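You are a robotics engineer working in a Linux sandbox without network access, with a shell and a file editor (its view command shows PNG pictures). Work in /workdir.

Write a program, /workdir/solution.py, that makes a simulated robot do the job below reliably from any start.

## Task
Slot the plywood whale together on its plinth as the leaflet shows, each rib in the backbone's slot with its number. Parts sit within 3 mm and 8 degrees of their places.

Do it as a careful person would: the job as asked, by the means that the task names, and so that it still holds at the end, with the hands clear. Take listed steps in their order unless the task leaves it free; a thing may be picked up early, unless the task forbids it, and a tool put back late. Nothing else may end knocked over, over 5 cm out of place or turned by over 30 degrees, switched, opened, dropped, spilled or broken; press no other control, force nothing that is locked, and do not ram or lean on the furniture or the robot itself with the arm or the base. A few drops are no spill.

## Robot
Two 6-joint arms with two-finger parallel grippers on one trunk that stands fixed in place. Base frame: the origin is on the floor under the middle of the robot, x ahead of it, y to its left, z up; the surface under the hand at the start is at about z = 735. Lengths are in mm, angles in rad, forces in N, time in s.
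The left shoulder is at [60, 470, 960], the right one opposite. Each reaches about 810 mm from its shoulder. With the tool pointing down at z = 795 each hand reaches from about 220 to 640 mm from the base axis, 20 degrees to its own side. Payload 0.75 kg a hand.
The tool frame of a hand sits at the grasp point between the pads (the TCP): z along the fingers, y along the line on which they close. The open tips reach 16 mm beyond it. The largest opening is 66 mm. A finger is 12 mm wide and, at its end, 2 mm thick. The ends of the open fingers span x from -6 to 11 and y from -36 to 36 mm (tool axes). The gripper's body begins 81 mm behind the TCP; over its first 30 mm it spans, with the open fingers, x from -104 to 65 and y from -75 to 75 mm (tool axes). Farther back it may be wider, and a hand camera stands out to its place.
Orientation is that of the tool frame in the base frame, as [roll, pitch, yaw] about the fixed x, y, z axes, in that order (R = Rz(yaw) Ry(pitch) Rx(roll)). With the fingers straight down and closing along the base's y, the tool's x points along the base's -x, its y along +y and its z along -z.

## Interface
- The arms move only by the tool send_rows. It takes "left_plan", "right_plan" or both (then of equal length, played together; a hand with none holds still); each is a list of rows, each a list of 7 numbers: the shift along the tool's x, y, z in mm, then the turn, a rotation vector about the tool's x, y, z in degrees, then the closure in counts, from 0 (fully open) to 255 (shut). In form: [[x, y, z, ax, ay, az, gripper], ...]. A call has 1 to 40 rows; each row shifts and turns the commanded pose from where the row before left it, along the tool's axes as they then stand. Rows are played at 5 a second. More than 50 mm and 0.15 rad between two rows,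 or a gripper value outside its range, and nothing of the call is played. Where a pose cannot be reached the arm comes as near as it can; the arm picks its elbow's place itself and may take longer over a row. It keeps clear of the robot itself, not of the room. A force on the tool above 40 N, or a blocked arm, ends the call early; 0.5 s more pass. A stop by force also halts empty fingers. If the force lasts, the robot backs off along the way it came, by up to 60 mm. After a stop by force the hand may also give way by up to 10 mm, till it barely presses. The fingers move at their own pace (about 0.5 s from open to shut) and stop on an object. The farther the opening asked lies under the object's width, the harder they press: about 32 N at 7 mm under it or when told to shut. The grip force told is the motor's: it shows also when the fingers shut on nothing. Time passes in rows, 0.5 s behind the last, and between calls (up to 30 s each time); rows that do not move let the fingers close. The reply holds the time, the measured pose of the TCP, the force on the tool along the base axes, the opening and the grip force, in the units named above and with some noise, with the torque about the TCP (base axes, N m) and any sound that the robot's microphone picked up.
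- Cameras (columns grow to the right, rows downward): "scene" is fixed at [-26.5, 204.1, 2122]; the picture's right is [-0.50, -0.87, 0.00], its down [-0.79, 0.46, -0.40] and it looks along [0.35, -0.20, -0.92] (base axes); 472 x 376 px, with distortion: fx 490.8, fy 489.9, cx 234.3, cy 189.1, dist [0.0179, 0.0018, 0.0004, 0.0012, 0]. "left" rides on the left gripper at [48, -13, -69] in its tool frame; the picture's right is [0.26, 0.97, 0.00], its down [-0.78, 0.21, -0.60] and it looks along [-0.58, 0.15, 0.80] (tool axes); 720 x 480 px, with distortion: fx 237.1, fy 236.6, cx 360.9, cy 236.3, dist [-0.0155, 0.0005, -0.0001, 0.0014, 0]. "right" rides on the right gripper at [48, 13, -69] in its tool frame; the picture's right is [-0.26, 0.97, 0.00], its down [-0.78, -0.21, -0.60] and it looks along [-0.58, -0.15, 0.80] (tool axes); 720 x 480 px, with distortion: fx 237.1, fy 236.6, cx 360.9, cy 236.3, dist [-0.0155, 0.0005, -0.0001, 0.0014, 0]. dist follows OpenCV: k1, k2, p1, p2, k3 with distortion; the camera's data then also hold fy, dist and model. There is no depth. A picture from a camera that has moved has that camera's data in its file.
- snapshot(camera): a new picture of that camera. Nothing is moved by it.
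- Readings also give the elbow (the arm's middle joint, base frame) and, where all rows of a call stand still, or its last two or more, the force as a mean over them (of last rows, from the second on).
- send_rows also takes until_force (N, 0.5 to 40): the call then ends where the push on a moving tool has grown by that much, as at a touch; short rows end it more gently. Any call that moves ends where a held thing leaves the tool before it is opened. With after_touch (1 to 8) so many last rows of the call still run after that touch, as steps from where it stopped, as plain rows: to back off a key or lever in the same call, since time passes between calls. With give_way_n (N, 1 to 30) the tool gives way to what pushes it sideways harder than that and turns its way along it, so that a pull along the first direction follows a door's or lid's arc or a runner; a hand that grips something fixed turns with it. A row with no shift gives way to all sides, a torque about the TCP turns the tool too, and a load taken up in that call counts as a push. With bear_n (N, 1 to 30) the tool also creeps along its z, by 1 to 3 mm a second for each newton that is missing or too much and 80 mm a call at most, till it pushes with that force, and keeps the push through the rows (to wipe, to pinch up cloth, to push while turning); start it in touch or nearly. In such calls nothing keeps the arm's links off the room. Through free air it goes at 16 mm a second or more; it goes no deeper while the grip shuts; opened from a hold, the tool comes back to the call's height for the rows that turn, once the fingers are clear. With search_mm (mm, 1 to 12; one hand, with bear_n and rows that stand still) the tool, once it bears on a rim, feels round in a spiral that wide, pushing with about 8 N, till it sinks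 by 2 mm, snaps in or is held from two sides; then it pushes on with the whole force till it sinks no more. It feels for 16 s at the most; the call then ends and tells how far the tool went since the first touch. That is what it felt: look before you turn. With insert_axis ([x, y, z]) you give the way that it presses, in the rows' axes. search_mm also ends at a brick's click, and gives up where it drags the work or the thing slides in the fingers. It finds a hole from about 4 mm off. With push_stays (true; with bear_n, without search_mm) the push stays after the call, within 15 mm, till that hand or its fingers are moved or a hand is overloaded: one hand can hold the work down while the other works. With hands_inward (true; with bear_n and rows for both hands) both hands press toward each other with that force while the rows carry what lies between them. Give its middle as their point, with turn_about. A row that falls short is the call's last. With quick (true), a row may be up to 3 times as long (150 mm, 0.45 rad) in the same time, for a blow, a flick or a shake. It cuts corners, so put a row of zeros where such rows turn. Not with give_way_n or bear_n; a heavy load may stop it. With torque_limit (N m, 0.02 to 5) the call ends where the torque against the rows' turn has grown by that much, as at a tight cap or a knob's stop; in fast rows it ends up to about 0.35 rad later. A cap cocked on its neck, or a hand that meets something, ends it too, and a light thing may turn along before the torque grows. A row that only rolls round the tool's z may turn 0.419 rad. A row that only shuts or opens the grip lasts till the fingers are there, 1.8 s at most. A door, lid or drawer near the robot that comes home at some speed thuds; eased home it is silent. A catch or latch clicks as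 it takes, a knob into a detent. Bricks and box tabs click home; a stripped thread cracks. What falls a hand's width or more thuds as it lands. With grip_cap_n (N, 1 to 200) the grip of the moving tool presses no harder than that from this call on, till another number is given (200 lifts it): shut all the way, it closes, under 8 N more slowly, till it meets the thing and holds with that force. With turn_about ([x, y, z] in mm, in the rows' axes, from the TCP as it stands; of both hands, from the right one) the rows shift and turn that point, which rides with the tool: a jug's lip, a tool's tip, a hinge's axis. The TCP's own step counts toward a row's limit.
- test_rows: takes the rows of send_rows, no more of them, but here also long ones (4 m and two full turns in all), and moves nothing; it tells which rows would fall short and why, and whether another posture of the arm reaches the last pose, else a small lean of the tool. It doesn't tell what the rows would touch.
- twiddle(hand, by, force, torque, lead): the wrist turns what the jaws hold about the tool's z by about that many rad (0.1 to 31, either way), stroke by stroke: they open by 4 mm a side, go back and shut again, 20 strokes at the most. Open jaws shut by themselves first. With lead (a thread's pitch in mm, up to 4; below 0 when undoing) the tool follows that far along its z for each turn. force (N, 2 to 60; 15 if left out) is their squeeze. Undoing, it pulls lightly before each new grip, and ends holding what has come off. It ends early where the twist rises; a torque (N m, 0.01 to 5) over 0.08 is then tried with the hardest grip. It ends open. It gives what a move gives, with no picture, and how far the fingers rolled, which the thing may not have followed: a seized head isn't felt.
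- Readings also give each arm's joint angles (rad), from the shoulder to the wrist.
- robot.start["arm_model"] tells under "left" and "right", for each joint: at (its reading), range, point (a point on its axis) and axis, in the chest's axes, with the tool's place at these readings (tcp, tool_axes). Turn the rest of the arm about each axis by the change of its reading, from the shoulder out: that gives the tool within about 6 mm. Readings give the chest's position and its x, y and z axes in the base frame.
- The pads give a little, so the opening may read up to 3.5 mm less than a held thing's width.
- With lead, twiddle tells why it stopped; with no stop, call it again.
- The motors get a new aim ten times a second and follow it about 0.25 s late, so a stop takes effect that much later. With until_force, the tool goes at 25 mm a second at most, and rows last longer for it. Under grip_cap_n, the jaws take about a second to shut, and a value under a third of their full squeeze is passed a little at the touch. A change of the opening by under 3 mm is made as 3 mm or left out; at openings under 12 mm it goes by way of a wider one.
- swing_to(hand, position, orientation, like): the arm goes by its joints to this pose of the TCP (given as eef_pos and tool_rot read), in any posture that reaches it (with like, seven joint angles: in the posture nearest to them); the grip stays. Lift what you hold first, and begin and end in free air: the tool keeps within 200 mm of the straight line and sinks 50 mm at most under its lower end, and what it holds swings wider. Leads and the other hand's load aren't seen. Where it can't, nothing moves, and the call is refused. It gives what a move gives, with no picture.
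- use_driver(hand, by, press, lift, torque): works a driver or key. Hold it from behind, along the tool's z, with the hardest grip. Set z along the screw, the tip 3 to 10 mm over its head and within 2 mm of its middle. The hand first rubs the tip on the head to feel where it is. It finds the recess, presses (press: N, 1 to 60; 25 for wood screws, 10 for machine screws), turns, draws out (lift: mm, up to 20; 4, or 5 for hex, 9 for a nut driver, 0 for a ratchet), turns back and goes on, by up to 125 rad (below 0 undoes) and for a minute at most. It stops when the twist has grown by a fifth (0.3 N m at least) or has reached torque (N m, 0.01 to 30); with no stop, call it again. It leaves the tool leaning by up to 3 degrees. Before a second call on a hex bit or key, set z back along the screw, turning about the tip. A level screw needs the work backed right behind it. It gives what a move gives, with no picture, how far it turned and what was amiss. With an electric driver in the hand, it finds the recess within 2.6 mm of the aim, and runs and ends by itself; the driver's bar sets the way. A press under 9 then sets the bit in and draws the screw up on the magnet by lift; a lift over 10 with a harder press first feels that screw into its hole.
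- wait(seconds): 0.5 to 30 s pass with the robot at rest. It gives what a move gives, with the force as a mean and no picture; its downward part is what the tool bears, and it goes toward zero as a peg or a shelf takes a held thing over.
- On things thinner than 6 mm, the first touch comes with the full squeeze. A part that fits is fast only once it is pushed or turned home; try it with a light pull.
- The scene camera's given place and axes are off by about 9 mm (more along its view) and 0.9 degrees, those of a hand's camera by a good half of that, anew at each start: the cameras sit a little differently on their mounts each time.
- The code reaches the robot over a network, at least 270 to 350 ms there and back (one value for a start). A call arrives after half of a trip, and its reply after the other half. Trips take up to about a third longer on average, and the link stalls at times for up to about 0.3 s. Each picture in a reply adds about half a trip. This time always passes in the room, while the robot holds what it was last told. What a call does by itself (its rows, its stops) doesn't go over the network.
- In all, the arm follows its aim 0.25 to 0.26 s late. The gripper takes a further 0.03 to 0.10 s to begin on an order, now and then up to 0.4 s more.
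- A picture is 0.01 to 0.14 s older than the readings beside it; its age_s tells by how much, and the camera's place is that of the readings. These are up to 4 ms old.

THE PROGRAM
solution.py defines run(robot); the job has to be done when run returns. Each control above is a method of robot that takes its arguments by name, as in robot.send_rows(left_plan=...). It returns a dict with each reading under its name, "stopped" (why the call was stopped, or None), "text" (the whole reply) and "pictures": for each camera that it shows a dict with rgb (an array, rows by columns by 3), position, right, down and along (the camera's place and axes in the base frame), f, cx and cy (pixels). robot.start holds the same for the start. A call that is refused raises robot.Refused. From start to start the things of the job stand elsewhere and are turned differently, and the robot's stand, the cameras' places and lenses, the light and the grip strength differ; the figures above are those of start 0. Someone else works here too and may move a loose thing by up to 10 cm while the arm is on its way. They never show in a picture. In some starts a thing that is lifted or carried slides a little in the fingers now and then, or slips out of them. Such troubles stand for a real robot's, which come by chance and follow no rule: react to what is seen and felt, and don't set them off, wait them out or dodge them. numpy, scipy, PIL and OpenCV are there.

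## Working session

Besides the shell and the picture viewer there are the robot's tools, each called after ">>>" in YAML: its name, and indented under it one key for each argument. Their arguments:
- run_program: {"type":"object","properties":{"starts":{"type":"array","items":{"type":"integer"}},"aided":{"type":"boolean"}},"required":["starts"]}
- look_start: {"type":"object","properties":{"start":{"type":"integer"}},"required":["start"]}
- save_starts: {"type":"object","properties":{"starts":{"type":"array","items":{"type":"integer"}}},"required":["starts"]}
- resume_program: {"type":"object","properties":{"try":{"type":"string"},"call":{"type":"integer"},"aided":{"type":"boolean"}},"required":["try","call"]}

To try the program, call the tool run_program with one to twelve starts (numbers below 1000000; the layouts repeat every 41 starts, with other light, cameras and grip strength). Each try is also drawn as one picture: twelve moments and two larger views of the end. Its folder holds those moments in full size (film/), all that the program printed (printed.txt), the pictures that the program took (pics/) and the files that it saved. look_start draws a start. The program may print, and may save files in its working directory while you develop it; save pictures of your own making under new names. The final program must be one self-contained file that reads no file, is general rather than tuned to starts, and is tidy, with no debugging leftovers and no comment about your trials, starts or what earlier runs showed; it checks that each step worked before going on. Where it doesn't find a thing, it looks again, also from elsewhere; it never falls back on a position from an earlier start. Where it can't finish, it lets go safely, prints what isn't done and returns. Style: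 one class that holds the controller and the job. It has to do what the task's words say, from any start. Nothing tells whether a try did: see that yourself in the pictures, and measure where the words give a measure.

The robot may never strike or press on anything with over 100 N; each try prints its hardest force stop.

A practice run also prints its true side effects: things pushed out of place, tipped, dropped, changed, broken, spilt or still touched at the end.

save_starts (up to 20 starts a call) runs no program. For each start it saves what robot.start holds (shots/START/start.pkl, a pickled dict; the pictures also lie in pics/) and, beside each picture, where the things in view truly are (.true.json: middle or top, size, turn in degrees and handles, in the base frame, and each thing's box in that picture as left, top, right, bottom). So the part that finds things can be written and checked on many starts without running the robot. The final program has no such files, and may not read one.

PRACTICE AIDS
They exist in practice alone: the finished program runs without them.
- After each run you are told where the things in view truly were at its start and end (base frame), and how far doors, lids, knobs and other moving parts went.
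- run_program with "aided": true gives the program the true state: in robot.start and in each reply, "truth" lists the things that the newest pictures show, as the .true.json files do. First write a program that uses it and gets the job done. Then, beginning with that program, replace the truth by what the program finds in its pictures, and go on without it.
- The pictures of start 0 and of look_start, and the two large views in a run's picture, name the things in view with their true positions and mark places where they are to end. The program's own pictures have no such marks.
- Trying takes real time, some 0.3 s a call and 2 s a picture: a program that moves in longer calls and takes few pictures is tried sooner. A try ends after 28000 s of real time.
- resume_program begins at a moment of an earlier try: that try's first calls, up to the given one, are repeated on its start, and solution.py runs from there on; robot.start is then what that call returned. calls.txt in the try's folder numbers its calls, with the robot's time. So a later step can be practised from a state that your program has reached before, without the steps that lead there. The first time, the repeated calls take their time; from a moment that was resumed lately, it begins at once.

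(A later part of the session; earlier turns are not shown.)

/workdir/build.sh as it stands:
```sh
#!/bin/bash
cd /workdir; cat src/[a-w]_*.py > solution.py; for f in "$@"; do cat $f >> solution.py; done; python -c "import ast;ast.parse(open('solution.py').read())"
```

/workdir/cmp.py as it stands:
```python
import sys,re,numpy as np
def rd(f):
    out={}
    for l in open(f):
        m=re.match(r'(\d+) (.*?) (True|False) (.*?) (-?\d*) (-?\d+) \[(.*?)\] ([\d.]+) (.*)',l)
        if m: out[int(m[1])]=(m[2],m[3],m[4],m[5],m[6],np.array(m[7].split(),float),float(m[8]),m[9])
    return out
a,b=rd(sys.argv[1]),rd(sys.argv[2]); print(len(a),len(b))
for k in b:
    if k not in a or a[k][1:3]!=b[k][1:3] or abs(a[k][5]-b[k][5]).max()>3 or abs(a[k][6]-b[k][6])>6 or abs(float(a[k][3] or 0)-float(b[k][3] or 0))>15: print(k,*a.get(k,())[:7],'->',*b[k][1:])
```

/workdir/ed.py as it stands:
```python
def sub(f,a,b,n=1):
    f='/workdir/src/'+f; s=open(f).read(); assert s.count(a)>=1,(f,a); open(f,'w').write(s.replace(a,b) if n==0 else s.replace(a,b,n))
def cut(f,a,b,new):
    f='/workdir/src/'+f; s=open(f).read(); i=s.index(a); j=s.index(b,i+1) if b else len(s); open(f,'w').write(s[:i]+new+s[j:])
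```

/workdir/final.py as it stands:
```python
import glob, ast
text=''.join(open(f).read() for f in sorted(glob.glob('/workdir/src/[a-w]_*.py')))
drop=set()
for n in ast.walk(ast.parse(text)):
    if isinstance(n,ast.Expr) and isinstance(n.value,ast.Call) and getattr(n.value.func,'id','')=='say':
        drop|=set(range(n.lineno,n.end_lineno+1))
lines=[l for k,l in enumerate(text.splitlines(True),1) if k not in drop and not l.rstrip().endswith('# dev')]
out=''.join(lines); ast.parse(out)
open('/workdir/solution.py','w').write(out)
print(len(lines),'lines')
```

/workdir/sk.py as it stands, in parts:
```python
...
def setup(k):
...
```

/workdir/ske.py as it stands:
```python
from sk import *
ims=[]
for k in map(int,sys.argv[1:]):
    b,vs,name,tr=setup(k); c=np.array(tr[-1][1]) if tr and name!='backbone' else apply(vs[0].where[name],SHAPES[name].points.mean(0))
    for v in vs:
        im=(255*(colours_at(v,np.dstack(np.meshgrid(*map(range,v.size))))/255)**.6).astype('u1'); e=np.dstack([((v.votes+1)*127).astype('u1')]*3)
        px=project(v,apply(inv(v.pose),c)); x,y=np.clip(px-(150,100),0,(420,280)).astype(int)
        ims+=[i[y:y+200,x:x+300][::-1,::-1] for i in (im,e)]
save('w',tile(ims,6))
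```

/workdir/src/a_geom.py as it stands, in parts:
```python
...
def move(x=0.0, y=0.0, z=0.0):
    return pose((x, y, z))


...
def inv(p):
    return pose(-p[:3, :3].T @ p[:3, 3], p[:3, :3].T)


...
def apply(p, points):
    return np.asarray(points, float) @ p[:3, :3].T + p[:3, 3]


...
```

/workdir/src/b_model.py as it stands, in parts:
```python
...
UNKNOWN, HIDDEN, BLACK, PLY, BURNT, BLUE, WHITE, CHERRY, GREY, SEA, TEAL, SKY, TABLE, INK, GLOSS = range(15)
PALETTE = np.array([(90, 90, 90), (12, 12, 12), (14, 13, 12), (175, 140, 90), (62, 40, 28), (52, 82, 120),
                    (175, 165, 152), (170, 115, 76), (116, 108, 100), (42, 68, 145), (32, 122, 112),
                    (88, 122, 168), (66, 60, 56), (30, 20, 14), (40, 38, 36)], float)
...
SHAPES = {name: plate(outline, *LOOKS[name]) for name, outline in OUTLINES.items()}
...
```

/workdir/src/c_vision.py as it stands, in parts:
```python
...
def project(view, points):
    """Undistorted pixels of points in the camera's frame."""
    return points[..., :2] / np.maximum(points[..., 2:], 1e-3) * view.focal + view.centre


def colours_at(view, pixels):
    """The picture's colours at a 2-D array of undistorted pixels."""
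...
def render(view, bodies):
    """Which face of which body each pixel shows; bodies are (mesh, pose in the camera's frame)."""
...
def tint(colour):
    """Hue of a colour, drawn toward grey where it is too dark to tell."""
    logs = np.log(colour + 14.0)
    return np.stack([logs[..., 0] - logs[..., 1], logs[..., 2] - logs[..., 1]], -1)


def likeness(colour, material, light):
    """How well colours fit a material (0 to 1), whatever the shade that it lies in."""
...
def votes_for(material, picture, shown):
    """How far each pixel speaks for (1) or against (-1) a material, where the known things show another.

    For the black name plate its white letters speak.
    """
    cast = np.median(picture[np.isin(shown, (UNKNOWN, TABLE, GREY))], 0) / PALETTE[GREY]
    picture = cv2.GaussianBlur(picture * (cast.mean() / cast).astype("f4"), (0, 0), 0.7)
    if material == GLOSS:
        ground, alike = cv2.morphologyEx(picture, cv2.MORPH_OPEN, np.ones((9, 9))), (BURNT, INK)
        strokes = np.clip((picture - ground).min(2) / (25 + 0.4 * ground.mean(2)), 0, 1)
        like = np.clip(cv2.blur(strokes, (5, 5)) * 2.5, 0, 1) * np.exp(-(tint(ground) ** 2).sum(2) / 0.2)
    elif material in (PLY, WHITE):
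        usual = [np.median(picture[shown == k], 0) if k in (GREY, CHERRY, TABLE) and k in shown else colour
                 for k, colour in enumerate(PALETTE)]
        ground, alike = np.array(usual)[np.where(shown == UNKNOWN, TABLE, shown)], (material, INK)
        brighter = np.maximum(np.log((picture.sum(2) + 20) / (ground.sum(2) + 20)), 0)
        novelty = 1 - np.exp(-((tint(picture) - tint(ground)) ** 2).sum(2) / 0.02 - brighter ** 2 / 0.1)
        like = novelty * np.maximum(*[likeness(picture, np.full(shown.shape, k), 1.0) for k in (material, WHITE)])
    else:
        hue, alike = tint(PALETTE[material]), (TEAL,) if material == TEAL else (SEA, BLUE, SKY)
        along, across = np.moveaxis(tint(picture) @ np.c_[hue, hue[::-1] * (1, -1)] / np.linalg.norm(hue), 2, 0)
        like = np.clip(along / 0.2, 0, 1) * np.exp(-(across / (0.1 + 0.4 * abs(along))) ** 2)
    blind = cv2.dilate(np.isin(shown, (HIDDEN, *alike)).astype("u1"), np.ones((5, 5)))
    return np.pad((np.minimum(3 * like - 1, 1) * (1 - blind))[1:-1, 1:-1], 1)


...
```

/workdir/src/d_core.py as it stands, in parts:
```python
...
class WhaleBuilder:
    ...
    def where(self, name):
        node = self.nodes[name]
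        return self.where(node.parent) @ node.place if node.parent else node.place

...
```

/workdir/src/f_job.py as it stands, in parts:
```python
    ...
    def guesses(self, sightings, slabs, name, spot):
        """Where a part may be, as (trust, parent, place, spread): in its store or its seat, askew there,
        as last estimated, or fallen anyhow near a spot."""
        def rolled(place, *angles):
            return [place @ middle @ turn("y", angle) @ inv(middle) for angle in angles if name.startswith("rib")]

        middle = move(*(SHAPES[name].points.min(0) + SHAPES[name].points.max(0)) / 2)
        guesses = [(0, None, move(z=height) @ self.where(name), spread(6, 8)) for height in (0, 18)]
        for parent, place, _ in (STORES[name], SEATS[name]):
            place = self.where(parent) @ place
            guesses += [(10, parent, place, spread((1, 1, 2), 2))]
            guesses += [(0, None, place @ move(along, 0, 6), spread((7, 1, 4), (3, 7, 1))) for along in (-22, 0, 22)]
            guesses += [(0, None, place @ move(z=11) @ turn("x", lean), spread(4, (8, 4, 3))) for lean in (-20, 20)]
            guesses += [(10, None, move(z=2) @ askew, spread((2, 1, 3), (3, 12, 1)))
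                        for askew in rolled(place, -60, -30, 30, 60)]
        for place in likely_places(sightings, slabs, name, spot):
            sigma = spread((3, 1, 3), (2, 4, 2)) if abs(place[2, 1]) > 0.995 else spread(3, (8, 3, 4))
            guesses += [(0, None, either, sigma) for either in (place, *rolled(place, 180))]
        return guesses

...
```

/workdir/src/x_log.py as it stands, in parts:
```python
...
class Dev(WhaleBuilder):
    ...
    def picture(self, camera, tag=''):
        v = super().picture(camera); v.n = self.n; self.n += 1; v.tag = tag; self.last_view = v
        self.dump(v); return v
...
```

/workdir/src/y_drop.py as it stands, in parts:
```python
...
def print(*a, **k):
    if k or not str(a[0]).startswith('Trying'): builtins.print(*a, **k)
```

View /workdir/v/w.png

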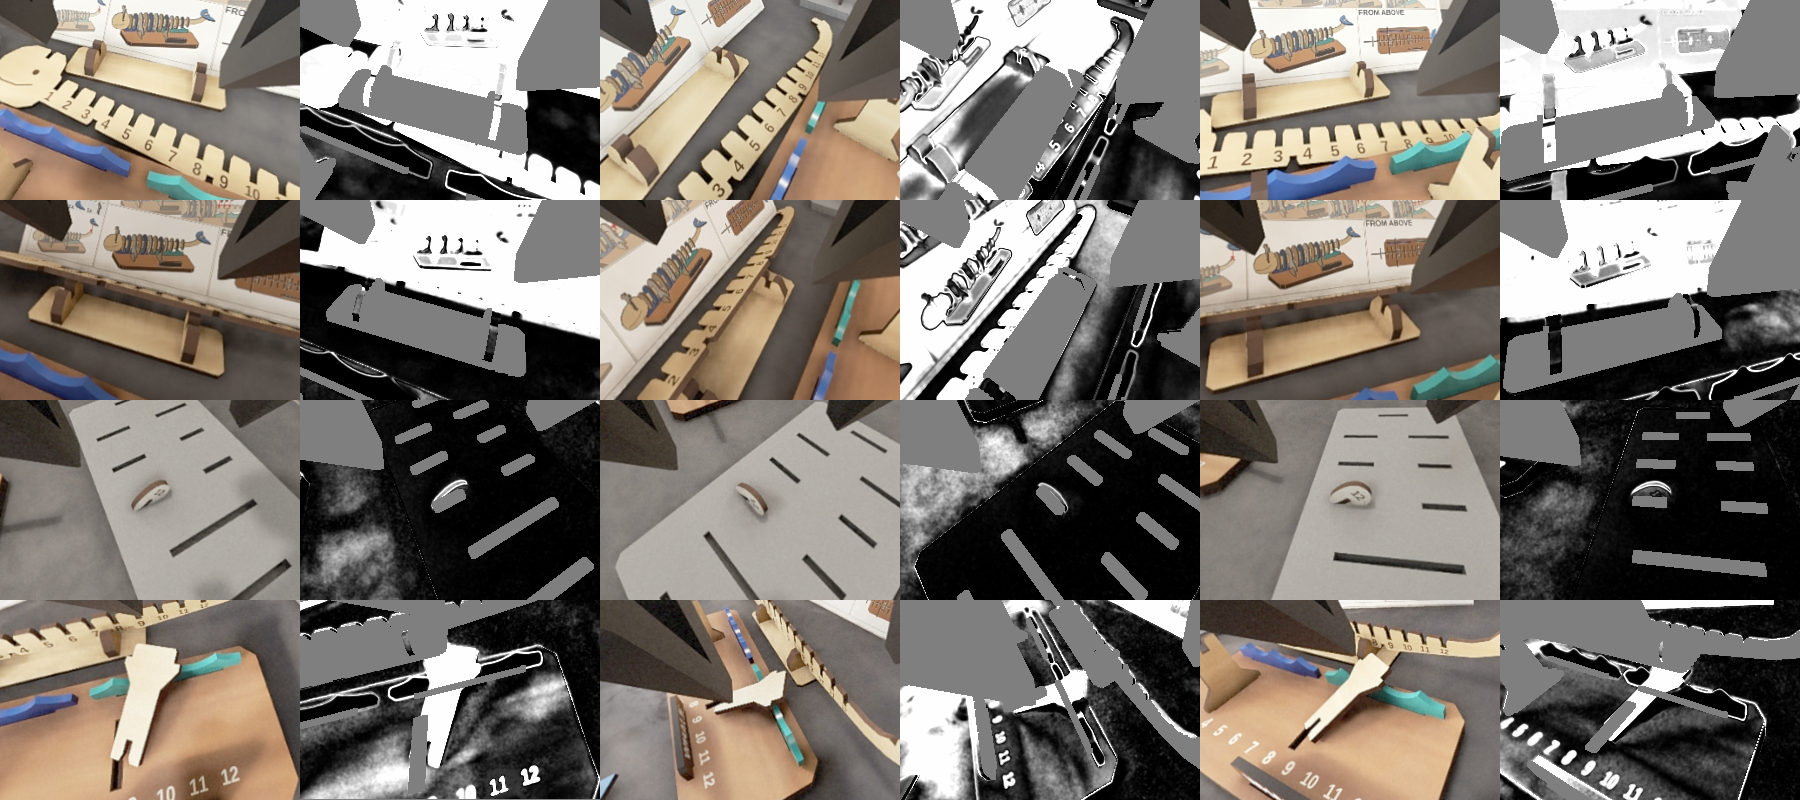

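```bash
cd /workdir; export OMP_NUM_THREADS=1; cat > /tmp/t.py <<'EOF'
from sk import *
for k,pts in ((10,[(0,(150,8)),(0,(100,45)),(1,(60,40)),(2,(230,15)),(0,(140,140)),(1,(190,110))]),(25,[(0,(150,8)),(0,(220,40)),(2,(150,20)),(1,(30,150))]),(6,[(0,(150,90)),(1,(115,88)),(2,(155,75))]),(34,[(0,(150,100)),(2,(140,90)),(1,(150,110))])):
    b,vs,name,tr=setup(k); c=np.array(tr[-1][1]) if tr and name!='backbone' else apply(vs[0].where[name],SHAPES[name].points.mean(0))
    for i,(u,w) in pts:
        v=vs[i]; px=project(v,apply(inv(v.pose),c)); x,y=np.clip(px-(150,100),0,(420,280)).astype(int)
        pic=colours_at(v,np.dstack(np.meshgrid(*map(range,v.size)))); d=render(v,v.bodies); shown=d.materials[d.face_at]
        cast=np.median(pic[np.isin(shown,(UNKNOWN,GREY))],0)/PALETTE[GREY]; pic=pic*(cast.mean()/cast)
        col=pic[y+199-w-1:y+199-w+2,x+299-u-1:x+299-u+2].mean((0,1)); print(k,i,(u,w),col.round(),tint(col).round(2))
print(tint(PALETTE[[PLY,WHITE,GREY,CHERRY]]).round(2))
EOF
RUN=046 PYTHONPATH=. python /tmp/t.py
```

```text
Traceback (most recent call last):
  File "/tmp/t.py", line 1, in <module>
    from sk import *
  File "/workdir/sk.py", line 1, in <module>
    import os,time,io,contextlib; from rc import *; from cases import cases
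                                  ^^^^^^^^^^^^^^^^
  File "/workdir/rc.py", line 2, in <module>
    from vw import *
  File "/workdir/vw.py", line 2, in <module>
    from dev import *
  File "/workdir/dev.py", line 2, in <module>
    from lib import *
  File "/workdir/lib.py", line 1, in <module>
    import numpy as np, cv2, pickle, json
ModuleNotFoundError: No module named 'cv2'
```

```bash
cd /workdir; export OMP_NUM_THREADS=1; cp /tmp/t.py t_.py; RUN=046 python t_.py
```

```text
10 0 (150, 8) [239. 240. 241.] [-0.01  0.  ]
10 0 (100, 45) [78. 54. 37.] [ 0.3  -0.29]
10 1 (60, 40) [147. 123.  94.] [ 0.16 -0.24]
10 2 (230, 15) [238. 232. 261.] [0.02 0.11]
10 0 (140, 140) [213. 191. 141.] [ 0.1  -0.28]
10 1 (190, 110) [186. 157. 111.] [ 0.16 -0.31]
25 0 (150, 8) [132. 118.  96.] [ 0.1  -0.19]
25 0 (220, 40) [161. 174. 178.] [-0.07  0.02]
25 2 (150, 20) [190. 186. 179.] [ 0.02 -0.03]
25 1 (30, 150) [167. 156. 152.] [ 0.06 -0.03]
6 0 (150, 90) [240. 225. 190.] [ 0.06 -0.16]
6 1 (115, 88) [40. 33. 26.] [ 0.14 -0.16]
6 2 (155, 75) [248. 232. 190.] [ 0.06 -0.19]
34 0 (150, 100) [218. 219. 187.] [-0.   -0.15]
34 2 (140, 90) [224. 233. 184.] [-0.04 -0.22]
34 1 (150, 110) [209. 198. 142.] [ 0.05 -0.3 ]
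[[ 0.2  -0.39]
 [ 0.05 -0.08]
 [ 0.06 -0.07]
 [ 0.36 -0.36]]
```

```bash
cd /workdir; export OMP_NUM_THREADS=1; cat > e_.py <<'EOF'
from ed import *
sub('c_vision.py','''        like = novelty * np.maximum(*[likeness(picture, np.full(shown.shape, k), 1.0) for k in (material, WHITE)])
''','''        bleached = np.clip(picture[..., 1] / 50 - 3, 0, 1) * np.clip(-tint(picture)[..., 1] / 0.07 - 1, 0, 1)
        like = novelty * np.maximum(likeness(picture, np.full(shown.shape, material), 1.0), bleached)
''')
sub('f_job.py','guesses += [(10, None, move(z=2) @ askew','guesses += [(6, None, move(z=2) @ askew')
EOF
python e_.py && ./build.sh src/x_log.py && (RUN=046 python sk.py 0 > /tmp/o0.txt 2>&1 & RUN=046 python sk.py 1 > /tmp/o1.txt 2>&1; wait); sort -n /tmp/o0.txt /tmp/o1.txt > /tmp/new046.txt; python cmp.py /tmp/base046.txt /tmp/new046.txt
```

```text
50 50
6 hind leg False None  -99 [ 520. -166.  780.] 15.0 -> True None 54 -99 [485. -98. 772.] 108.0 [([479.0, -102.0, 772.0], 108)] 10 s
10 backbone True None 205 -99 [539.  13. 742.] 85.0 -> False None  -99 [541.  14. 780.] 0.0 [] 13 s
12 rib 4 True None 64 51 [599. 313. 774.] 106.0 -> True None 113 58 [600. 312. 775.] 75.0 [([600.0, 308.0, 775.0], 71)] 10 s
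18 rib 1 True None 131 -99 [285. 364. 754.] 91.0 -> True None 172 69 [285. 364. 754.] 90.0 [([285.0, 361.0, 754.0], 90)] 14 s
20 rib 12 False None -5 -6 [ 421. -370.  756.] 1.0 -> True None 29 -4 [ 422. -372.  760.] 51.0 [] 12 s
25 backbone True None 102 70 [599.  18. 759.] 129.0 -> True None 131 -99 [599.  -8. 760.] 127.0 [] 14 s
33 rib 1 True None 116 -99 [378. 389. 755.] 90.0 -> True None 145 -99 [378. 389. 755.] 90.0 [([382.0, 388.0, 754.0], 90)] 13 s
34 rib 4 False None  -99 [583. 336. 776.] 0.0 -> True None 115 71 [574. 289. 767.] 86.0 [([579.0, 285.0, 767.0], 88)] 15 s
47 rib 6 False None  -99 [511. 359. 773.] 1.0 -> True None 89 42 [483. 355. 776.] 47.0 [([484.0, 356.0, 776.0], 47)] 13 s
```

```bash
cd /workdir; export OMP_NUM_THREADS=1; (RUN=045 python sk.py 0 > /tmp/o0.txt 2>&1 & RUN=045 python sk.py 1 > /tmp/o1.txt 2>&1; wait); sort -n /tmp/o0.txt /tmp/o1.txt > /tmp/new045.txt; cut -c1-130 /tmp/new045.txt
```

```text
0 teal wave True None 127 56 [ 374. -237.  756.] 84.0 [([376.0, -236.0, 754.0], 90)] 11 s
1 hind leg True None 128 -99 [ 620. -255.  748.] 101.0 [([627.0, -255.0, 747.0], 102)] 7 s
2 rib 3 True None 168 -99 [546. 212. 780.] 14.0 [([551.0, 211.0, 783.0], 13)] 15 s
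3 rib 9 True None 106 62 [ 444. -199.  763.] 68.0 [([448.0, -199.0, 763.0], 68)] 12 s
4 name plate True None 112 22 [ 305. -403.  739.] 90.0 [([299.0, -405.0, 738.0], 90)] 10 s
5 rib 4 True None 182 -99 [543. 328. 754.] 90.0 [([541.0, 324.0, 754.0], 90)] 12 s
6 rib 8 True right rack 102 53 [ 565. -338.  772.] 0.0 [] 10 s
7 rib 11 True None 120 -99 [ 437. -273.  739.] 93.0 [] 12 s
8 spout True None 153 -99 [405. 446. 755.] 91.0 [] 8 s
9 name plate True None 95 62 [ 348. -437.  755.] 86.0 [([345.0, -439.0, 754.0], 90)] 11 s
10 front leg True None 166 -99 [551. 278. 792.] 0.0 [] 9 s
11 rib 1 True None 146 80 [310. 354. 754.] 90.0 [([309.0, 350.0, 754.0], 90)] 13 s
12 rib 3 True left rack 125 -99 [456. 365. 777.] 0.0 [] 16 s
13 rib 12 True None 90 38 [ 424. -366.  756.] 88.0 [([346.0, -439.0, 754.0], 90)] 14 s
14 name plate True None 96 72 [ 396. -144.  771.] 1.0 [] 10 s
15 teal wave True None 137 -99 [ 418. -129.  759.] 89.0 [([428.0, -128.0, 758.0], 90)] 10 s
16 front leg True None 146 -99 [455. 224. 739.] 90.0 [([458.0, 224.0, 738.0], 90)] 9 s
17 hind leg True None 166 -99 [ 516. -210.  739.] 91.0 [([428.0, -128.0, 758.0], 90)] 9 s
18 backbone True None 284 -99 [602.  -7. 742.] 95.0 [([428.0, -128.0, 758.0], 90)] 15 s
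19 name plate True None 26 14 [ 322. -163.  748.] 144.0 [([325.0, -168.0, 752.0], 180)] 10 s
20 teal wave True right rack 82 47 [ 344. -332.  762.] 1.0 [([325.0, -168.0, 752.0], 180)] 11 s
21 blue wave True None 147 -99 [249. 431. 755.] 90.0 [([258.0, 428.0, 754.0], 90)] 8 s
22 backbone True None 297 24 [472. 116. 738.] 90.0 [] 14 s
23 teal wave True None 120 -99 [ 448. -357.  754.] 91.0 [([454.0, -360.0, 754.0], 90)] 9 s
24 hind leg True None 137 -99 [ 626. -167.  738.] 89.0 [([627.0, -167.0, 738.0], 90)] 7 s
25 teal wave True None 74 -99 [ 364. -397.  774.] 0.0 [] 10 s
26 rib 2 True left rack 108 61 [508. 225. 775.] 0.0 [] 12 s
27 rib 8 True None 44 30 [ 459. -300.  775.] 99.0 [([464.0, -299.0, 775.0], 94)] 14 s
28 rib 10 True None 127 61 [ 366. -457.  755.] 90.0 [([370.0, -457.0, 754.0], 90)] 11 s
29 hind leg True None 157 -99 [ 614. -293.  754.] 90.0 [([611.0, -290.0, 754.0], 90)] 8 s
30 name plate True None 95 27 [ 421. -138.  771.] 0.0 [] 9 s
31 teal wave True None 105 81 [ 389. -353.  755.] 89.0 [([391.0, -358.0, 754.0], 90)] 9 s
32 blue wave True None 59 -99 [408. 262. 776.] 0.0 [] 10 s
33 front leg True None 62 -99 [591. 356. 786.] 23.0 [([596.0, 350.0, 788.0], 23)] 8 s
34 name plate True None 120 22 [ 278. -376.  739.] 90.0 [([282.0, -376.0, 738.0], 90)] 9 s
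35 blue wave True None 68 -99 [409. 220. 774.] 1.0 [] 9 s
36 rib 6 True None 53 -99 [499. 354. 784.] 20.0 [([498.0, 356.0, 784.0], 20)] 11 s
37 rib 7 True None 114 49 [ 552. -479.  771.] 54.0 [([553.0, -478.0, 771.0], 54)] 12 s
38 rib 12 True None 129 75 [ 450. -229.  739.] 91.0 [] 14 s
```

```bash
cd /workdir; export OMP_NUM_THREADS=1; cat > e_.py <<'EOF'
from ed import *
sub('f_job.py','''            guesses += [(0, None, either, sigma) for either in (place, *rolled(place, 180))]
''','''            alike = [place @ move(along) for along in (-24, 24)] if name == "backbone" else rolled(place, 180)
            guesses += [(0, None, either, sigma) for either in (place, *alike)]
''')
EOF
python e_.py && ./build.sh src/x_log.py && (RUN=046 python sk.py 0 10 25 | cut -c1-150 > /tmp/a.txt & RUN=045 python sk.py 0 18 22 | cut -c1-150 > /tmp/b.txt; wait); cat /tmp/a.txt /tmp/b.txt; RUN=046 python ske.py 10 25 20 6; grep -E "rest|backbone" runs/046_start129/log.txt | sed -n '1,40p' | cut -c1-160
```

```text
  guess 218 0 None 0.39 174/184 135/147 203/206 [506.58 -20.94 738.21 -60.76  71.85 -78.39]
10 backbone True None 218 -99 [539.  13. 741.] 85.0 [] 19 s
  guess 131 0 None 0.09 222/258 197/286 124/135 [577.28 -46.73 776.16 -95.64  95.55 -47.5 ]
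  guess 270 0 None 0.15 278/280 278/295 146/147 [576.78 -22.81 776.24 -95.61  96.02 -47.98]
  guess -22 0 None -0.23 180/243 110/277 108/120 [578.18 -72.69 775.37 -96.76  92.57 -40.91]
  guess 48 0 None 0.03 195/251 143/287 122/131 [577.67 -58.41 775.9  -96.22  95.88 -46.78]
  guess 130 0 None 0.12 251/277 161/282 143/146 [577.14 -31.3  776.01 -95.64  95.85 -47.79]
  guess -7 0 None -0.09 158/223 123/279 96/102 [579.19 -89.4  774.56 -97.02  96.04 -44.83]
  guess -13 0 None -0.18 184/220 98/283 107/116 [584.07 -47.81 769.8  -96.27  98.5  -49.9 ]
  guess 39 0 None -0.12 255/265 80/274 140/145 [583.33 -20.96 770.02 -94.9   97.48 -51.19]
  guess -8 0 None -0.24 170/212 105/254 97/108 [584.41 -72.33 769.92 -99.77 101.41 -45.78]
  guess 32 0 None 0.02 212/285 145/295 100/109 [576.94  20.55 775.71  95.56  97.47  48.1 ]
25 backbone True None 270 48 [599.  15. 760.] 127.0 [] 17 s
  guess 284 0 None 0.31 315/340 170/181 263/278 [577.7  -46.99 743.96 -74.61  70.28 -64.5 ]
  guess 281 0 None 0.31 311/343 177/189 267/282 [577.97 -47.02 743.55 -74.5   70.19 -64.55]
18 backbone True None 284 -99 [602.  -7. 742.] 95.0 [([428.0, -128.0, 758.0], 90)] 18 s
  guess 297 0 None 0.53 269/279 158/164 290/320 [443.87  78.6  737.89 -68.49  70.25 -70.26]
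  guess 46 0 None 0.4 146/271 125/152 201/329 [444.37 102.67 738.13 -68.22  69.98 -70.42]
  guess 85 0 None 0.34 168/273 136/168 184/264 [443.27  54.66 737.94 -68.24  70.15 -70.16]
  guess 22 0 None 0.21 155/271 134/162 172/308 [445.04 134.82 738.27  68.29  66.03  69.84]
  guess 24 0 None 0.16 101/191 85/92 136/223 [448.38 254.68 737.89  69.03  67.6   68.12]
  guess 17 0 None 0.15 107/199 93/113 148/246 [447.84 230.73 737.68  69.26  67.85  67.91]
22 backbone True None 297 24 [472. 116. 738.] 90.0 [] 16 s
 > locate rest
  reg 8 left camera rest:32/84 backbone:198/325 moved [  4.59 -16.19   0.73   0.07  -0.32   3.05]
  reg 8 left camera rest:29/106 backbone:173/308 moved [  4.55 -17.48   0.7    0.05  -0.23   3.13]
  reg 8 left camera rest:54/67 backbone:305/316 moved [  4.98 -14.89   0.71   0.02  -0.27   2.99]
  reg 8 left camera rest:55/68 backbone:307/319 moved [-0.99 -0.47  0.73 -0.   -0.26 -0.5 ]
  reg 8 left camera rest:27/76 backbone:198/323 moved [-0.93 -0.37  0.97  0.06 -0.49 -0.66]
  reg 8 left camera rest:37/112 backbone:205/310 moved [-0.6  -0.35  0.9   0.1  -0.18 -0.18]
locate rest [0.56 0.49 0.93 0.93 0.57 0.57] [ 29.97 -14.4    0.     0.     0.     3.5 ]
  reg 8 left camera rest:15/81 backbone:170/320 moved [ 3.58 16.18  0.1   0.03 -0.13  2.81]
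  reg 8 left camera rest:21/98 backbone:180/322 moved [ 3.06 14.81  0.05  0.02 -0.16  2.87]
  reg 8 left camera rest:21/80 backbone:174/314 moved [ 3.03 17.61  0.24  0.01  0.04  2.9 ]
  reg 8 left camera rest:8/60 backbone:114/256 moved [ 1.05  1.11 -0.48 -0.12  0.58  4.65]
  reg 8 left camera rest:33/83 backbone:132/281 moved [ 0.77  0.39 -0.34 -0.07  0.58  5.52]
  reg 8 left camera rest:14/73 backbone:91/235 moved [ 1.13  2.69 -0.69 -0.03  0.48  3.95]
locate rest [0.46 0.48 0.5  0.39 0.46 0.35] [145.38  20.82   0.     0.     0.    -3.  ]
found rest 0.85 [-3.18  0.    0.    0.    0.   -0.  ]
victims {'front leg', 'backbone', 'blue wave'}
   placed [ 0.07  0.05 -0.31 -0.53  0.27 -0.  ] backbone [ 26.26 134.   -50.27  -0.25   0.01   2.96]
   placed [ 0.07  0.03 -0.01 -0.28  0.16 -0.03] backbone [ 26.15 133.99 -50.26  -0.25   0.01   2.94]
found again rest 0.85 [ 0. -0.  0.  0.  0. -0.]
  reg 57 left camera plinth:221/230 tealwave:13/16 backbone:4/5 leftrack:276/276 rib1:44/54 spout:46/46 rib2:50/64 rib6:45/45 rib3:78/87 rib4:49/51 rib5:32/33 f
  reg 58 left camera plinth:155/171 nameplate:14/14 tealwave:5/15 rest:21/22 backbone:91/101 leftrack:155/162 rib1:34/51 spout:2/2 rib2:70/72 rib6:77/77 rib3:82
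  reg 59 left camera plinth:79/128 rest:20/20 backbone:40/42 fluke:71/74 leftrack:115/115 rib1:69/77 spout:98/98 rib2:52/67 rib6:80/82 rib3:28/50 rib4:31/35 rib
  reg 60 left camera plinth:222/241 tealwave:20/26 backbone:45/46 leftrack:227/254 rib1:42/54 spout:25/25 rib2:55/64 rib6:53/53 rib3:58/58 rib4:53/53 rib5:34/35
  reg 61 left camera plinth:163/184 nameplate:18/18 tealwave:13/21 rest:32/37 backbone:118/131 leftrack:128/130 rib1:2/3 rib2:62/70 rib3:83/120 rib4:73/84 rib5:
  reg 62 left camera plinth:152/251 nameplate:5/6 rest:34/40 backbone:61/67 fluke:86/89 leftrack:107/109 rib1:76/87 spout:41/41 rib2:67/84 rib6:104/106 rib3:72/
   placed [-0.    0.03 -0.12 -0.34 -0.26  0.04] backbone [ 26.34 133.65 -50.17  -0.22   0.02   2.95]
found again rest 0.85 [ 0.  0.  0.  0.  0. -0.]
  reg 88 left camera rest:33/33 backbone:179/181 leftrack:110/112 rib3:40/45 rib4:83/89 rib5:60/69 moved [ 0.58 -0.19  0.73 -0.11 -0.17  0.02]
  reg 89 left camera plinth:7/11 rest:51/53 backbone:78/81 leftrack:114/115 rib1:15/15 rib2:75/80 rib3:82/83 rib4:27/34 rib5:45/70 rightrack:13/14 hindleg:4/5 m
  reg 90 left camera plinth:130/150 bluewave:31/39 tealwave:8/23 rest:86/86 backbone:22/22 leftrack:67/69 rib3:82/90 rib4:97/99 rib5:73/115 rightrack:3/3 moved 
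   placed [ 0.04 -0.07  0.02  0.17 -0.06 -0.13] backbone [ 26.23 132.95 -50.15  -0.09   0.05   2.9 ]
   placed [-0.04 -0.    0.24 -0.16 -0.05 -0.11] backbone [ 26.01 133.   -50.15  -0.09   0.05   2.92]
 > install backbone
===== backbone [('left', array([ -76.  ,   -4.88,   32.21, -106.65, -106.65,  -34.65]), 41.7)]
 > pick left backbone
 > grip left backbone
  reg 117 left camera backbone:539/542 rest:69/72 moved [ 0.23  0.   -0.14 -0.14 -0.19 -0.11]
  reg 118 left camera backbone:553/557 rest:147/154 moved [ 0.01  0.09  0.3   0.05  0.08 -0.03]
  reg 119 left camera backbone:502/503 rest:155/156 moved [-0.01 -0.12 -0.12  0.02  0.04  0.08]
```

```bash
cd /workdir; grep -n "MOST_ATTEMPTS" src/*.py | head -3; awk '/DROPPED fluke/{f=1} f' runs/046_start56/log.txt | grep -vE "^  reg|guess|found again" | tail -42 | head -30 | cut -c1-190; sed -n '/def grip/,/def pick/p' src/f_job.py | tail -32
```

```text
src/d_core.py:11:MOST_ATTEMPTS = 6
src/f_job.py:565:            if attempts[name] > MOST_ATTEMPTS + (name == next(iter(SEATS))):
   pooled name plate 0.94 152
   pooled teal wave 0.77 100
   pooled blue wave 0.81 88
   pooled front leg 0.83 80
   pooled hind leg 0.76 110
   pooled backbone 0.83 841
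   pooled rib 1 0.79 233
   pooled rib 2 0.88 263
   pooled rib 3 0.83 440
   pooled rib 4 0.73 181
   pooled rib 5 0.81 192
   pooled rib 6 0.82 191
   pooled rib 7 0.75 167
   pooled rib 8 0.83 154
   pooled rib 9 0.79 160
   pooled rib 10 0.85 152
   pooled rib 11 0.82 164
   pooled rib 12 0.76 145
   pooled fluke 0.67 0
   pooled spout 0.95 215
   final name plate [ 0.42  0.52 -0.52  0.33 -0.09  0.05]
   final teal wave [ 0.24 -0.26 -0.59 -0.91  0.03 -0.03]
   final blue wave [-0.18  0.06 -0.54  0.21 -0.01  0.  ]
   final front leg [ 0.83 -0.23 -1.2  -0.33 -1.03  0.39]
   final hind leg [-0.03  0.33 -0.71  0.33 -0.32  0.1 ]
   final backbone [-0.07  0.25 -0.05 -0.24 -0.07  0.41]
   final rib 1 [-0.98 -0.   -0.85  0.06  0.1   0.46]
   final rib 2 [ 0.68  0.13 -0.64  0.05 -0.3   0.21]
   final rib 3 [-0.65  0.37 -0.63  0.11  0.11  0.06]
   final rib 4 [ 0.42  0.21 -0.62  0.02 -0.51  0.58]
            if (goal(back) - self.where(hand) @ PAD)[:3, 3] @ way > 2.2 + back / 4:
                raise Trouble(f"the fingers do not get to the {name}")
        self.trim(hand, PAD, goal(0), way, 1.2)
        say('   grip miss', deg(inv(goal(0)) @ self.where(hand) @ PAD))
        arm.grasp = grasp
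        self.play(hand, [], 0, still=3)
        if not self.holds(hand):
            raise Trouble(f"the fingers have missed the {name}")
        place = PAD @ twist(untwist(inv(self.where(hand) @ PAD) @ goal(0)) * (1, 0, 1, 0, 1, 0)) @ inv(grasp.tool @ PAD)
        sigma = spread((1, 0.25, 1), (0.6, 2, 0.5)) if grasp.width < 7 else spread((1, 0.7, 1), (2.5, 2, 2))
        self.attach(name, hand, place, sigma, inv(place) @ PAD)

    def let_go(self, hand, name):
        """Opens the fingers and draws the hand out."""
        arm = self.arms[hand]
        grasp, arm.grasp = arm.grasp, None
        if grasp.axial:
            arm.way_out = -self.where(hand)[:3, 2]
        self.relax(hand)
        self.play(hand, [], self.roomy_opening(hand, name, grasp, self.where(hand)), still=3)
        self.back_off(hand, 26)

    def reach_for(self, hand, name, grasp):
        tool = self.where(name) @ grasp.tool
        way = tool[:3, 2] if grasp.axial else -UP
        start = raised(self.arms[hand], move(*(-85 * way)) @ tool, 0)
        self.park(OTHER[hand])
        self.travel(hand, start, self.roomy_opening(hand, name, grasp, tool))
        self.grip(hand, name, grasp, way)
        self.arms[hand].way_out = UP

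    def pick(self, hand, name, grasp):
```

```bash
cd /workdir; sed -n '/^def anchors/,$p;/^def face_anchors/,$p' src/b_model.py | uniq | head -120
```

```text
def face_anchors(name):
    """Points of a part that the fingers may aim at, each with a cost."""
    if name == "backbone":
        return [((x, 8), ((x + 64) / 25) ** 2) for x in (-64, -40, -88, -16, -112, -136)]
    if "wave" in name:
        return [((x, 22), abs(x) / 50) for x in (0, -47, 47, -60, 60)]
    if name == "name plate":
        return [((x, 20), abs(x) / 50) for x in (0, -30, 30)]
    if name == "fluke":
        return [((x, 4), 1) for x in (-30, 30)]
    height = max(z for _, z in OUTLINES[name])
    return [((0, share * height), cost) for share, cost in ((0.6, 0), (0.4, 0.3))]

def face_grasps(name):
    """Pad poses in a part's frame with a finger on each face, leaning in the part's plane; the deeper the safer."""
    outline = np.array(OUTLINES[name], "f4")
    hull = cv2.convexHull(outline) if "leg" in name or "rib" in name and name != "rib 3" else outline
    for anchor, cost in face_anchors(name):
        for lean in (0, -15, 15, -30, 30, -45, 45, -60, 60, -75, 75, -105, 105, -135, 135, -160, 160):
            back = np.array([np.sin(np.radians(lean)), np.cos(np.radians(lean))])
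            edge = max(far for far in range(-20, 80) if encloses(hull, anchor + far * back))
            for depth, more in ((19, 0), (14, 0.5), (9, 1.5), (5.5, 3), (2, 5.5)):
                x, z = anchor + (edge - depth) * back
                if encloses(outline, (x, z) - 6 * back) and (name != "backbone" or x > -140):
                    yield move(x, 0, z) @ turn("y", lean) @ DOWN, 6.0, 22.0, cost + more + min(abs(lean) / 35, 3) ** 2

def edge_grasps(name):
    """Pad poses in a part's frame with a finger on each of two opposite edges, tilted out of its plane."""
    if name == "fluke":
        for tilt in (0, -20, 20, -40, 40):
            for cant in (0, -6, 6, -12, 12):
                sin, cos = np.sin(np.radians(cant)), np.cos(np.radians(cant))
                depth = abs(17.7 * abs(sin) - 3 * cos) - 5.5
                pad = move(z=-1.6) @ turn("x", -90 - cant) @ turn("y", tilt) @ move(z=depth)
                yield pad, 35.4 * cos + 6 * abs(sin), 12.0, (tilt / 35) ** 2 + (cant / 8) ** 2
        return
    if name == "backbone":
        for x in (-52, -76, -28, -100, -4, -124):
            for tilt in (-25, 25, -36, 36, -45, 45, -54, 54, -63, 63):
                pad = move(x, 0, 25.5) @ turn("x", tilt) @ move(z=8.3) @ ACROSS @ DOWN
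                yield pad, 41.7, 2.2, 5.5 + ((x + 64) / 25) ** 2 + (tilt / 45) ** 2
        return
    if "leg" in name:
        holds = [(0, 76, 27.1, 14, 4), (0, 68, 27.4, 14, 3)]
    elif "rib" in name and name != "rib 3":
        width, height = RIB_SIZES[int(name[4:]) - 1]
        holds = [(0, 0.47 * height + up, width, min(12, 66 - width), 5 + abs(up - 1) / 3) for up in (1, 4, -6)]
    else:
        holds = []
    for x, z, width, slack, cost in holds:
        for tilt in (0, -12, 12, -24, 24, -36, 36, -50, 50, -70, 70):
            yield move(x, 0, z) @ turn("x", tilt) @ ACROSS @ DOWN, width, slack, cost + (tilt / 35) ** 2

def narrows(name):
    """Where a part that lies flat is taken across: a point, the direction in degrees, and the width there."""
    if "rib" in name:
        width, height = RIB_SIZES[int(name[4:]) - 1]
        lengthwise = [(x, height / 2, 90, height - 2) for x in (-10, 10) if height < 61]
        return [(0, 47 if name == "rib 3" else 0.47 * height, 0, width), *lengthwise]
    return {"plate": [(x, 17, 90, 34) for x in (0, -14, 14, -28, 28)],
            "wave": [(0, 18, 90, 36), (-23.3, 13, 90, 26), (23.3, 13, 90, 26)],
            "leg": [(0, 45, 0, 29.6), (0, 76, 0, 27.2)],
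            "backbone": [(x, 17, 90, 34) for x in (-64, -40, -16, -112)],
            "fluke": [(0, -1.6, 90, 35.4)],
            "spout": [(0, 16, 0, 23), (0, 31, 0, 19.5)]}[name.split()[-1]]

def flat_grasps(name):
    """Pad poses in a part's frame with the fingertips beside two edges, down at the face that it lies on."""
    for (x, z, across, width), face, tilt in product(narrows(name), (-90, 90), (0, -20, 20, -35, 35)):
        back = 8.3 + (5 * abs(np.sin(np.radians(tilt))) - 2.7) / np.cos(np.radians(tilt))
        pad = move(x, 0, z) @ turn("y", across) @ turn("x", face) @ ACROSS @ turn("y", tilt) @ move(z=-back)
        yield pad, width, min(14, 66 - width), 14 + (tilt / 20) ** 2

def grasps_of(name, *kinds):
    """Each way to hold a part: the tool's pose in its frame, the width held, the room to open beyond that,
    and whether the fingers must come and go along their own length."""
    for kind in kinds:
        axial = kind is flat_grasps or kind is edge_grasps and name in ("backbone", "fluke")
        for (pad, width, slack, cost), flip in product(kind(name), (0, 180)):
            tool = pad @ turn("z", flip) @ inv(PAD)
            if all(gap(shape, apply(inv(tool @ place), EDGE_POINTS[name])) > -0.3
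                   for shape, place in hand_solids(width + 2)):
                yield Record(tool=tool, width=width, slack=slack, cost=cost, axial=axial)
```

```bash
cd /workdir; awk '/DROPPED fluke/{f=1} f' runs/046_start56/log.txt | grep -B32 "fingers do not get" | grep -vE "guess|found again" | cut -c1-200; cat src/d_core.py | sed -n '/def steer/,/def back_off/p'
```

```text
SEEN fluke True [305.32 -67.27] [68, 60, 59]
FOUND fluke None [307. -67. 739.] tilt 91.0
===== fluke [('right', array([ -0. ,  -5.6,  -1.6, -90. ,  -0. ,  -0. ]), 35.4)]
 > pick right fluke
 > travel right 42.4
r t 3672.8 at [305.8 -67.6 837.6] lag [-1 -4  8  7 -2 -4] sag [ 1  8  1  6  2 -3] F [-4.3, -7.3, -1.2] op 43.0  
 > grip right fluke
  reg 363 right camera fluke:64/64 moved [ 0.39  0.36  0.06  0.1   0.26 -0.35]
   shares
 > advance right 15
r t 3675.1 at [307.5 -64.3 827. ] lag [  3  -2 -11   7   8   3] sag [ 3 11 -8  7  5  2] F [0.3, -0.1, 2.4] op 43.0  
r t 3676.8 at [305.8 -65.1 809.9] lag [ 2 -5 -5  9  1 -5] sag [ 2 10 -4  8  1 -5] F [-1.0, -1.4, 1.1] op 43.0  
r t 3678.4 at [306.3 -64.8 797.1] lag [ 3 -4 -7 10  6 -8] sag [ 2 10 -7  9  2 -6] F [-0.3, -0.7, 3.5] op 43.0  
r t 3680.1 at [304.2 -65.7 782.4] lag [ 2 -4 -9 10  9 -7] sag [ 2 10 -5  8  4 -5] F [-0.3, -1.3, 2.2] op 43.0  
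  reg 364 right camera fluke:91/91 moved [-0.26  0.28  0.12  0.27  0.02 -0.29]
   shares
 > advance right 7
r t 3682.4 at [305.2 -64.9 777. ] lag [  2  -1 -16  10  14  -5] sag [ 2 11 -7  9  6 -5] F [1.5, 1.0, 2.5] op 43.0  
r t 3684.0 at [304.9 -64.7 772.2] lag [  3  -4 -12   9   9  -5] sag [ 2 11 -6  9  7 -5] F [0.0, 1.0, 2.9] op 43.0  
r t 3685.6 at [305.  -64.9 766.1] lag [  3  -4 -11  12   7  -9] sag [ 2 11 -6 10  6 -6] F [2.1, 2.1, 2.6] op 43.0  
  reg 365 right camera fluke:104/107 moved [-0.21 -0.4   0.13  0.34  0.03 -0.11]
   shares
 > advance right 4
r t 3687.8 at [305.  -64.7 765.2] lag [  6  -8 -11   7  11   6] sag [ 2 11 -6 10  6 -6] F [1.3, 2.1, 10.6] op 43.2  
r t 3689.3 at [305.4 -64.1 765.2] lag [  3 -12 -15  13  19  -2] sag [ 2 11 -6 10  6 -6] F [0.6, -0.3, 13.7] op 43.2  
r t 3690.9 at [305.9 -62.7 765.1] lag [  5 -16 -14   7  13   4] sag [ 2 11 -6 10  6 -6] F [0.9, 1.2, 14.2] op 43.0  
!! TROUBLE in grip Trouble the fingers do not get to the fluke
    def steer(self, hand, focus, goal, way, free=True):
        """Takes a frame that rides on the tool to a goal near by, exactly across `way` and fairly so along it.

        The command is the one that does best over the likely cases of the soft joints.
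        """
        arm, along = self.arms[hand], goal[:3, :3].T @ way
        now = joints_for(arm, arm.reading)
        wanted = joints_for(arm, raised(arm, self.reading_for(hand, goal @ inv(focus)), 0))
        weights = block_diag(np.eye(3) - 0.45 * np.outer(along, along), np.eye(3) * 70)
        levers, cases = weights @ adjoint(inv(focus)) @ joint_axes(arm, wanted), joint_cases(arm, wanted)

        def misses(push):
            return ((come_to_rest(cases, now, [now + push - arm.habits[:6]]) - wanted) @ levers.T).ravel()

        full = wanted - now + np.sign(wanted - now) * arm.habits[6:]
        movers = np.ones(6), (0, 1, 0, 1, 1, 1), (0, 1, 1, 1, 1, 1), (1, 1, 0, 1, 1, 1), (0, 0, 0, 1, 1, 1)
        fits = [least_squares(misses, full * used, x_scale=FRICTION, ftol=1e-3, method="lm") for used in movers]
        push = min(fits, key=lambda fit: fit.cost).x
        self.play(hand, [tool_at(arm, within_limits(arm, now + push - arm.habits[:6]))], pace=15, free=free)

    def advance(self, hand, focus, goal, way, stride=4.0, free=True):
        """Takes a frame that rides on the tool along `way` to its goal, stride by stride; tells whether it got there.

        The aim never runs far ahead of the hand, so the push on an obstacle stays gentle.
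        """
        def left():
            return (goal[:3, 3] - (self.where(hand) @ focus)[:3, 3]) @ way

        aim = least = left()
        idle = 0
        while idle < 3:
            aim = aim - aim / np.ceil(aim / stride) if aim > 0.01 else min(aim, 0) - 1.5 * (least > 1.2)
            aim = max(aim, left() - stride - (5 if free else 2.5))
            self.steer(hand, focus, move(*(-aim * way)) @ goal, way, free)
            if left() < 1.2:
                return True
            idle = 0 if left() < least - 0.7 else idle + 1
            least = min(least, left())
        return False

    def trim(self, hand, focus, goal, way, within):
        """Steers again, a few times at most, while a frame that rides on the tool lies beside its goal."""
        for _ in range(3):
            if np.linalg.norm(np.cross((self.where(hand) @ focus - goal)[:3, 3], way)) < within:
                break
            self.steer(hand, focus, goal, way, False)

    def relax(self, hand):
        """Takes back what the arm presses with."""
        arm = self.arms[hand]
        self.play(hand, [tool_at(arm, within_limits(arm, joints_for(arm, arm.reading) - arm.habits[:6]))], pace=10)

    def back_off(self, hand, careful, farther=45):
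```

```bash
cd /workdir; export OMP_NUM_THREADS=1; python final.py; ./build.sh src/x_log.py; timeout 500 python fake.py 3 2>&1 | tail -3 | cut -c1-200; rm -rf runs/03[0-8]_* runs/04[0-3]_* 2>/dev/null; df -h . | tail -1
```

```text
2168 lines
/tmp/fk3 994 430 lat rms [0.51 0.48] z mean/sd 0.34 1.2 rot rms [0.29 0.31 0.16] max [0.99 1.17 0.57]
The whale is built.
calls 1242 looks [310]
/dev/vda        252G   16G   66G  20% /
```

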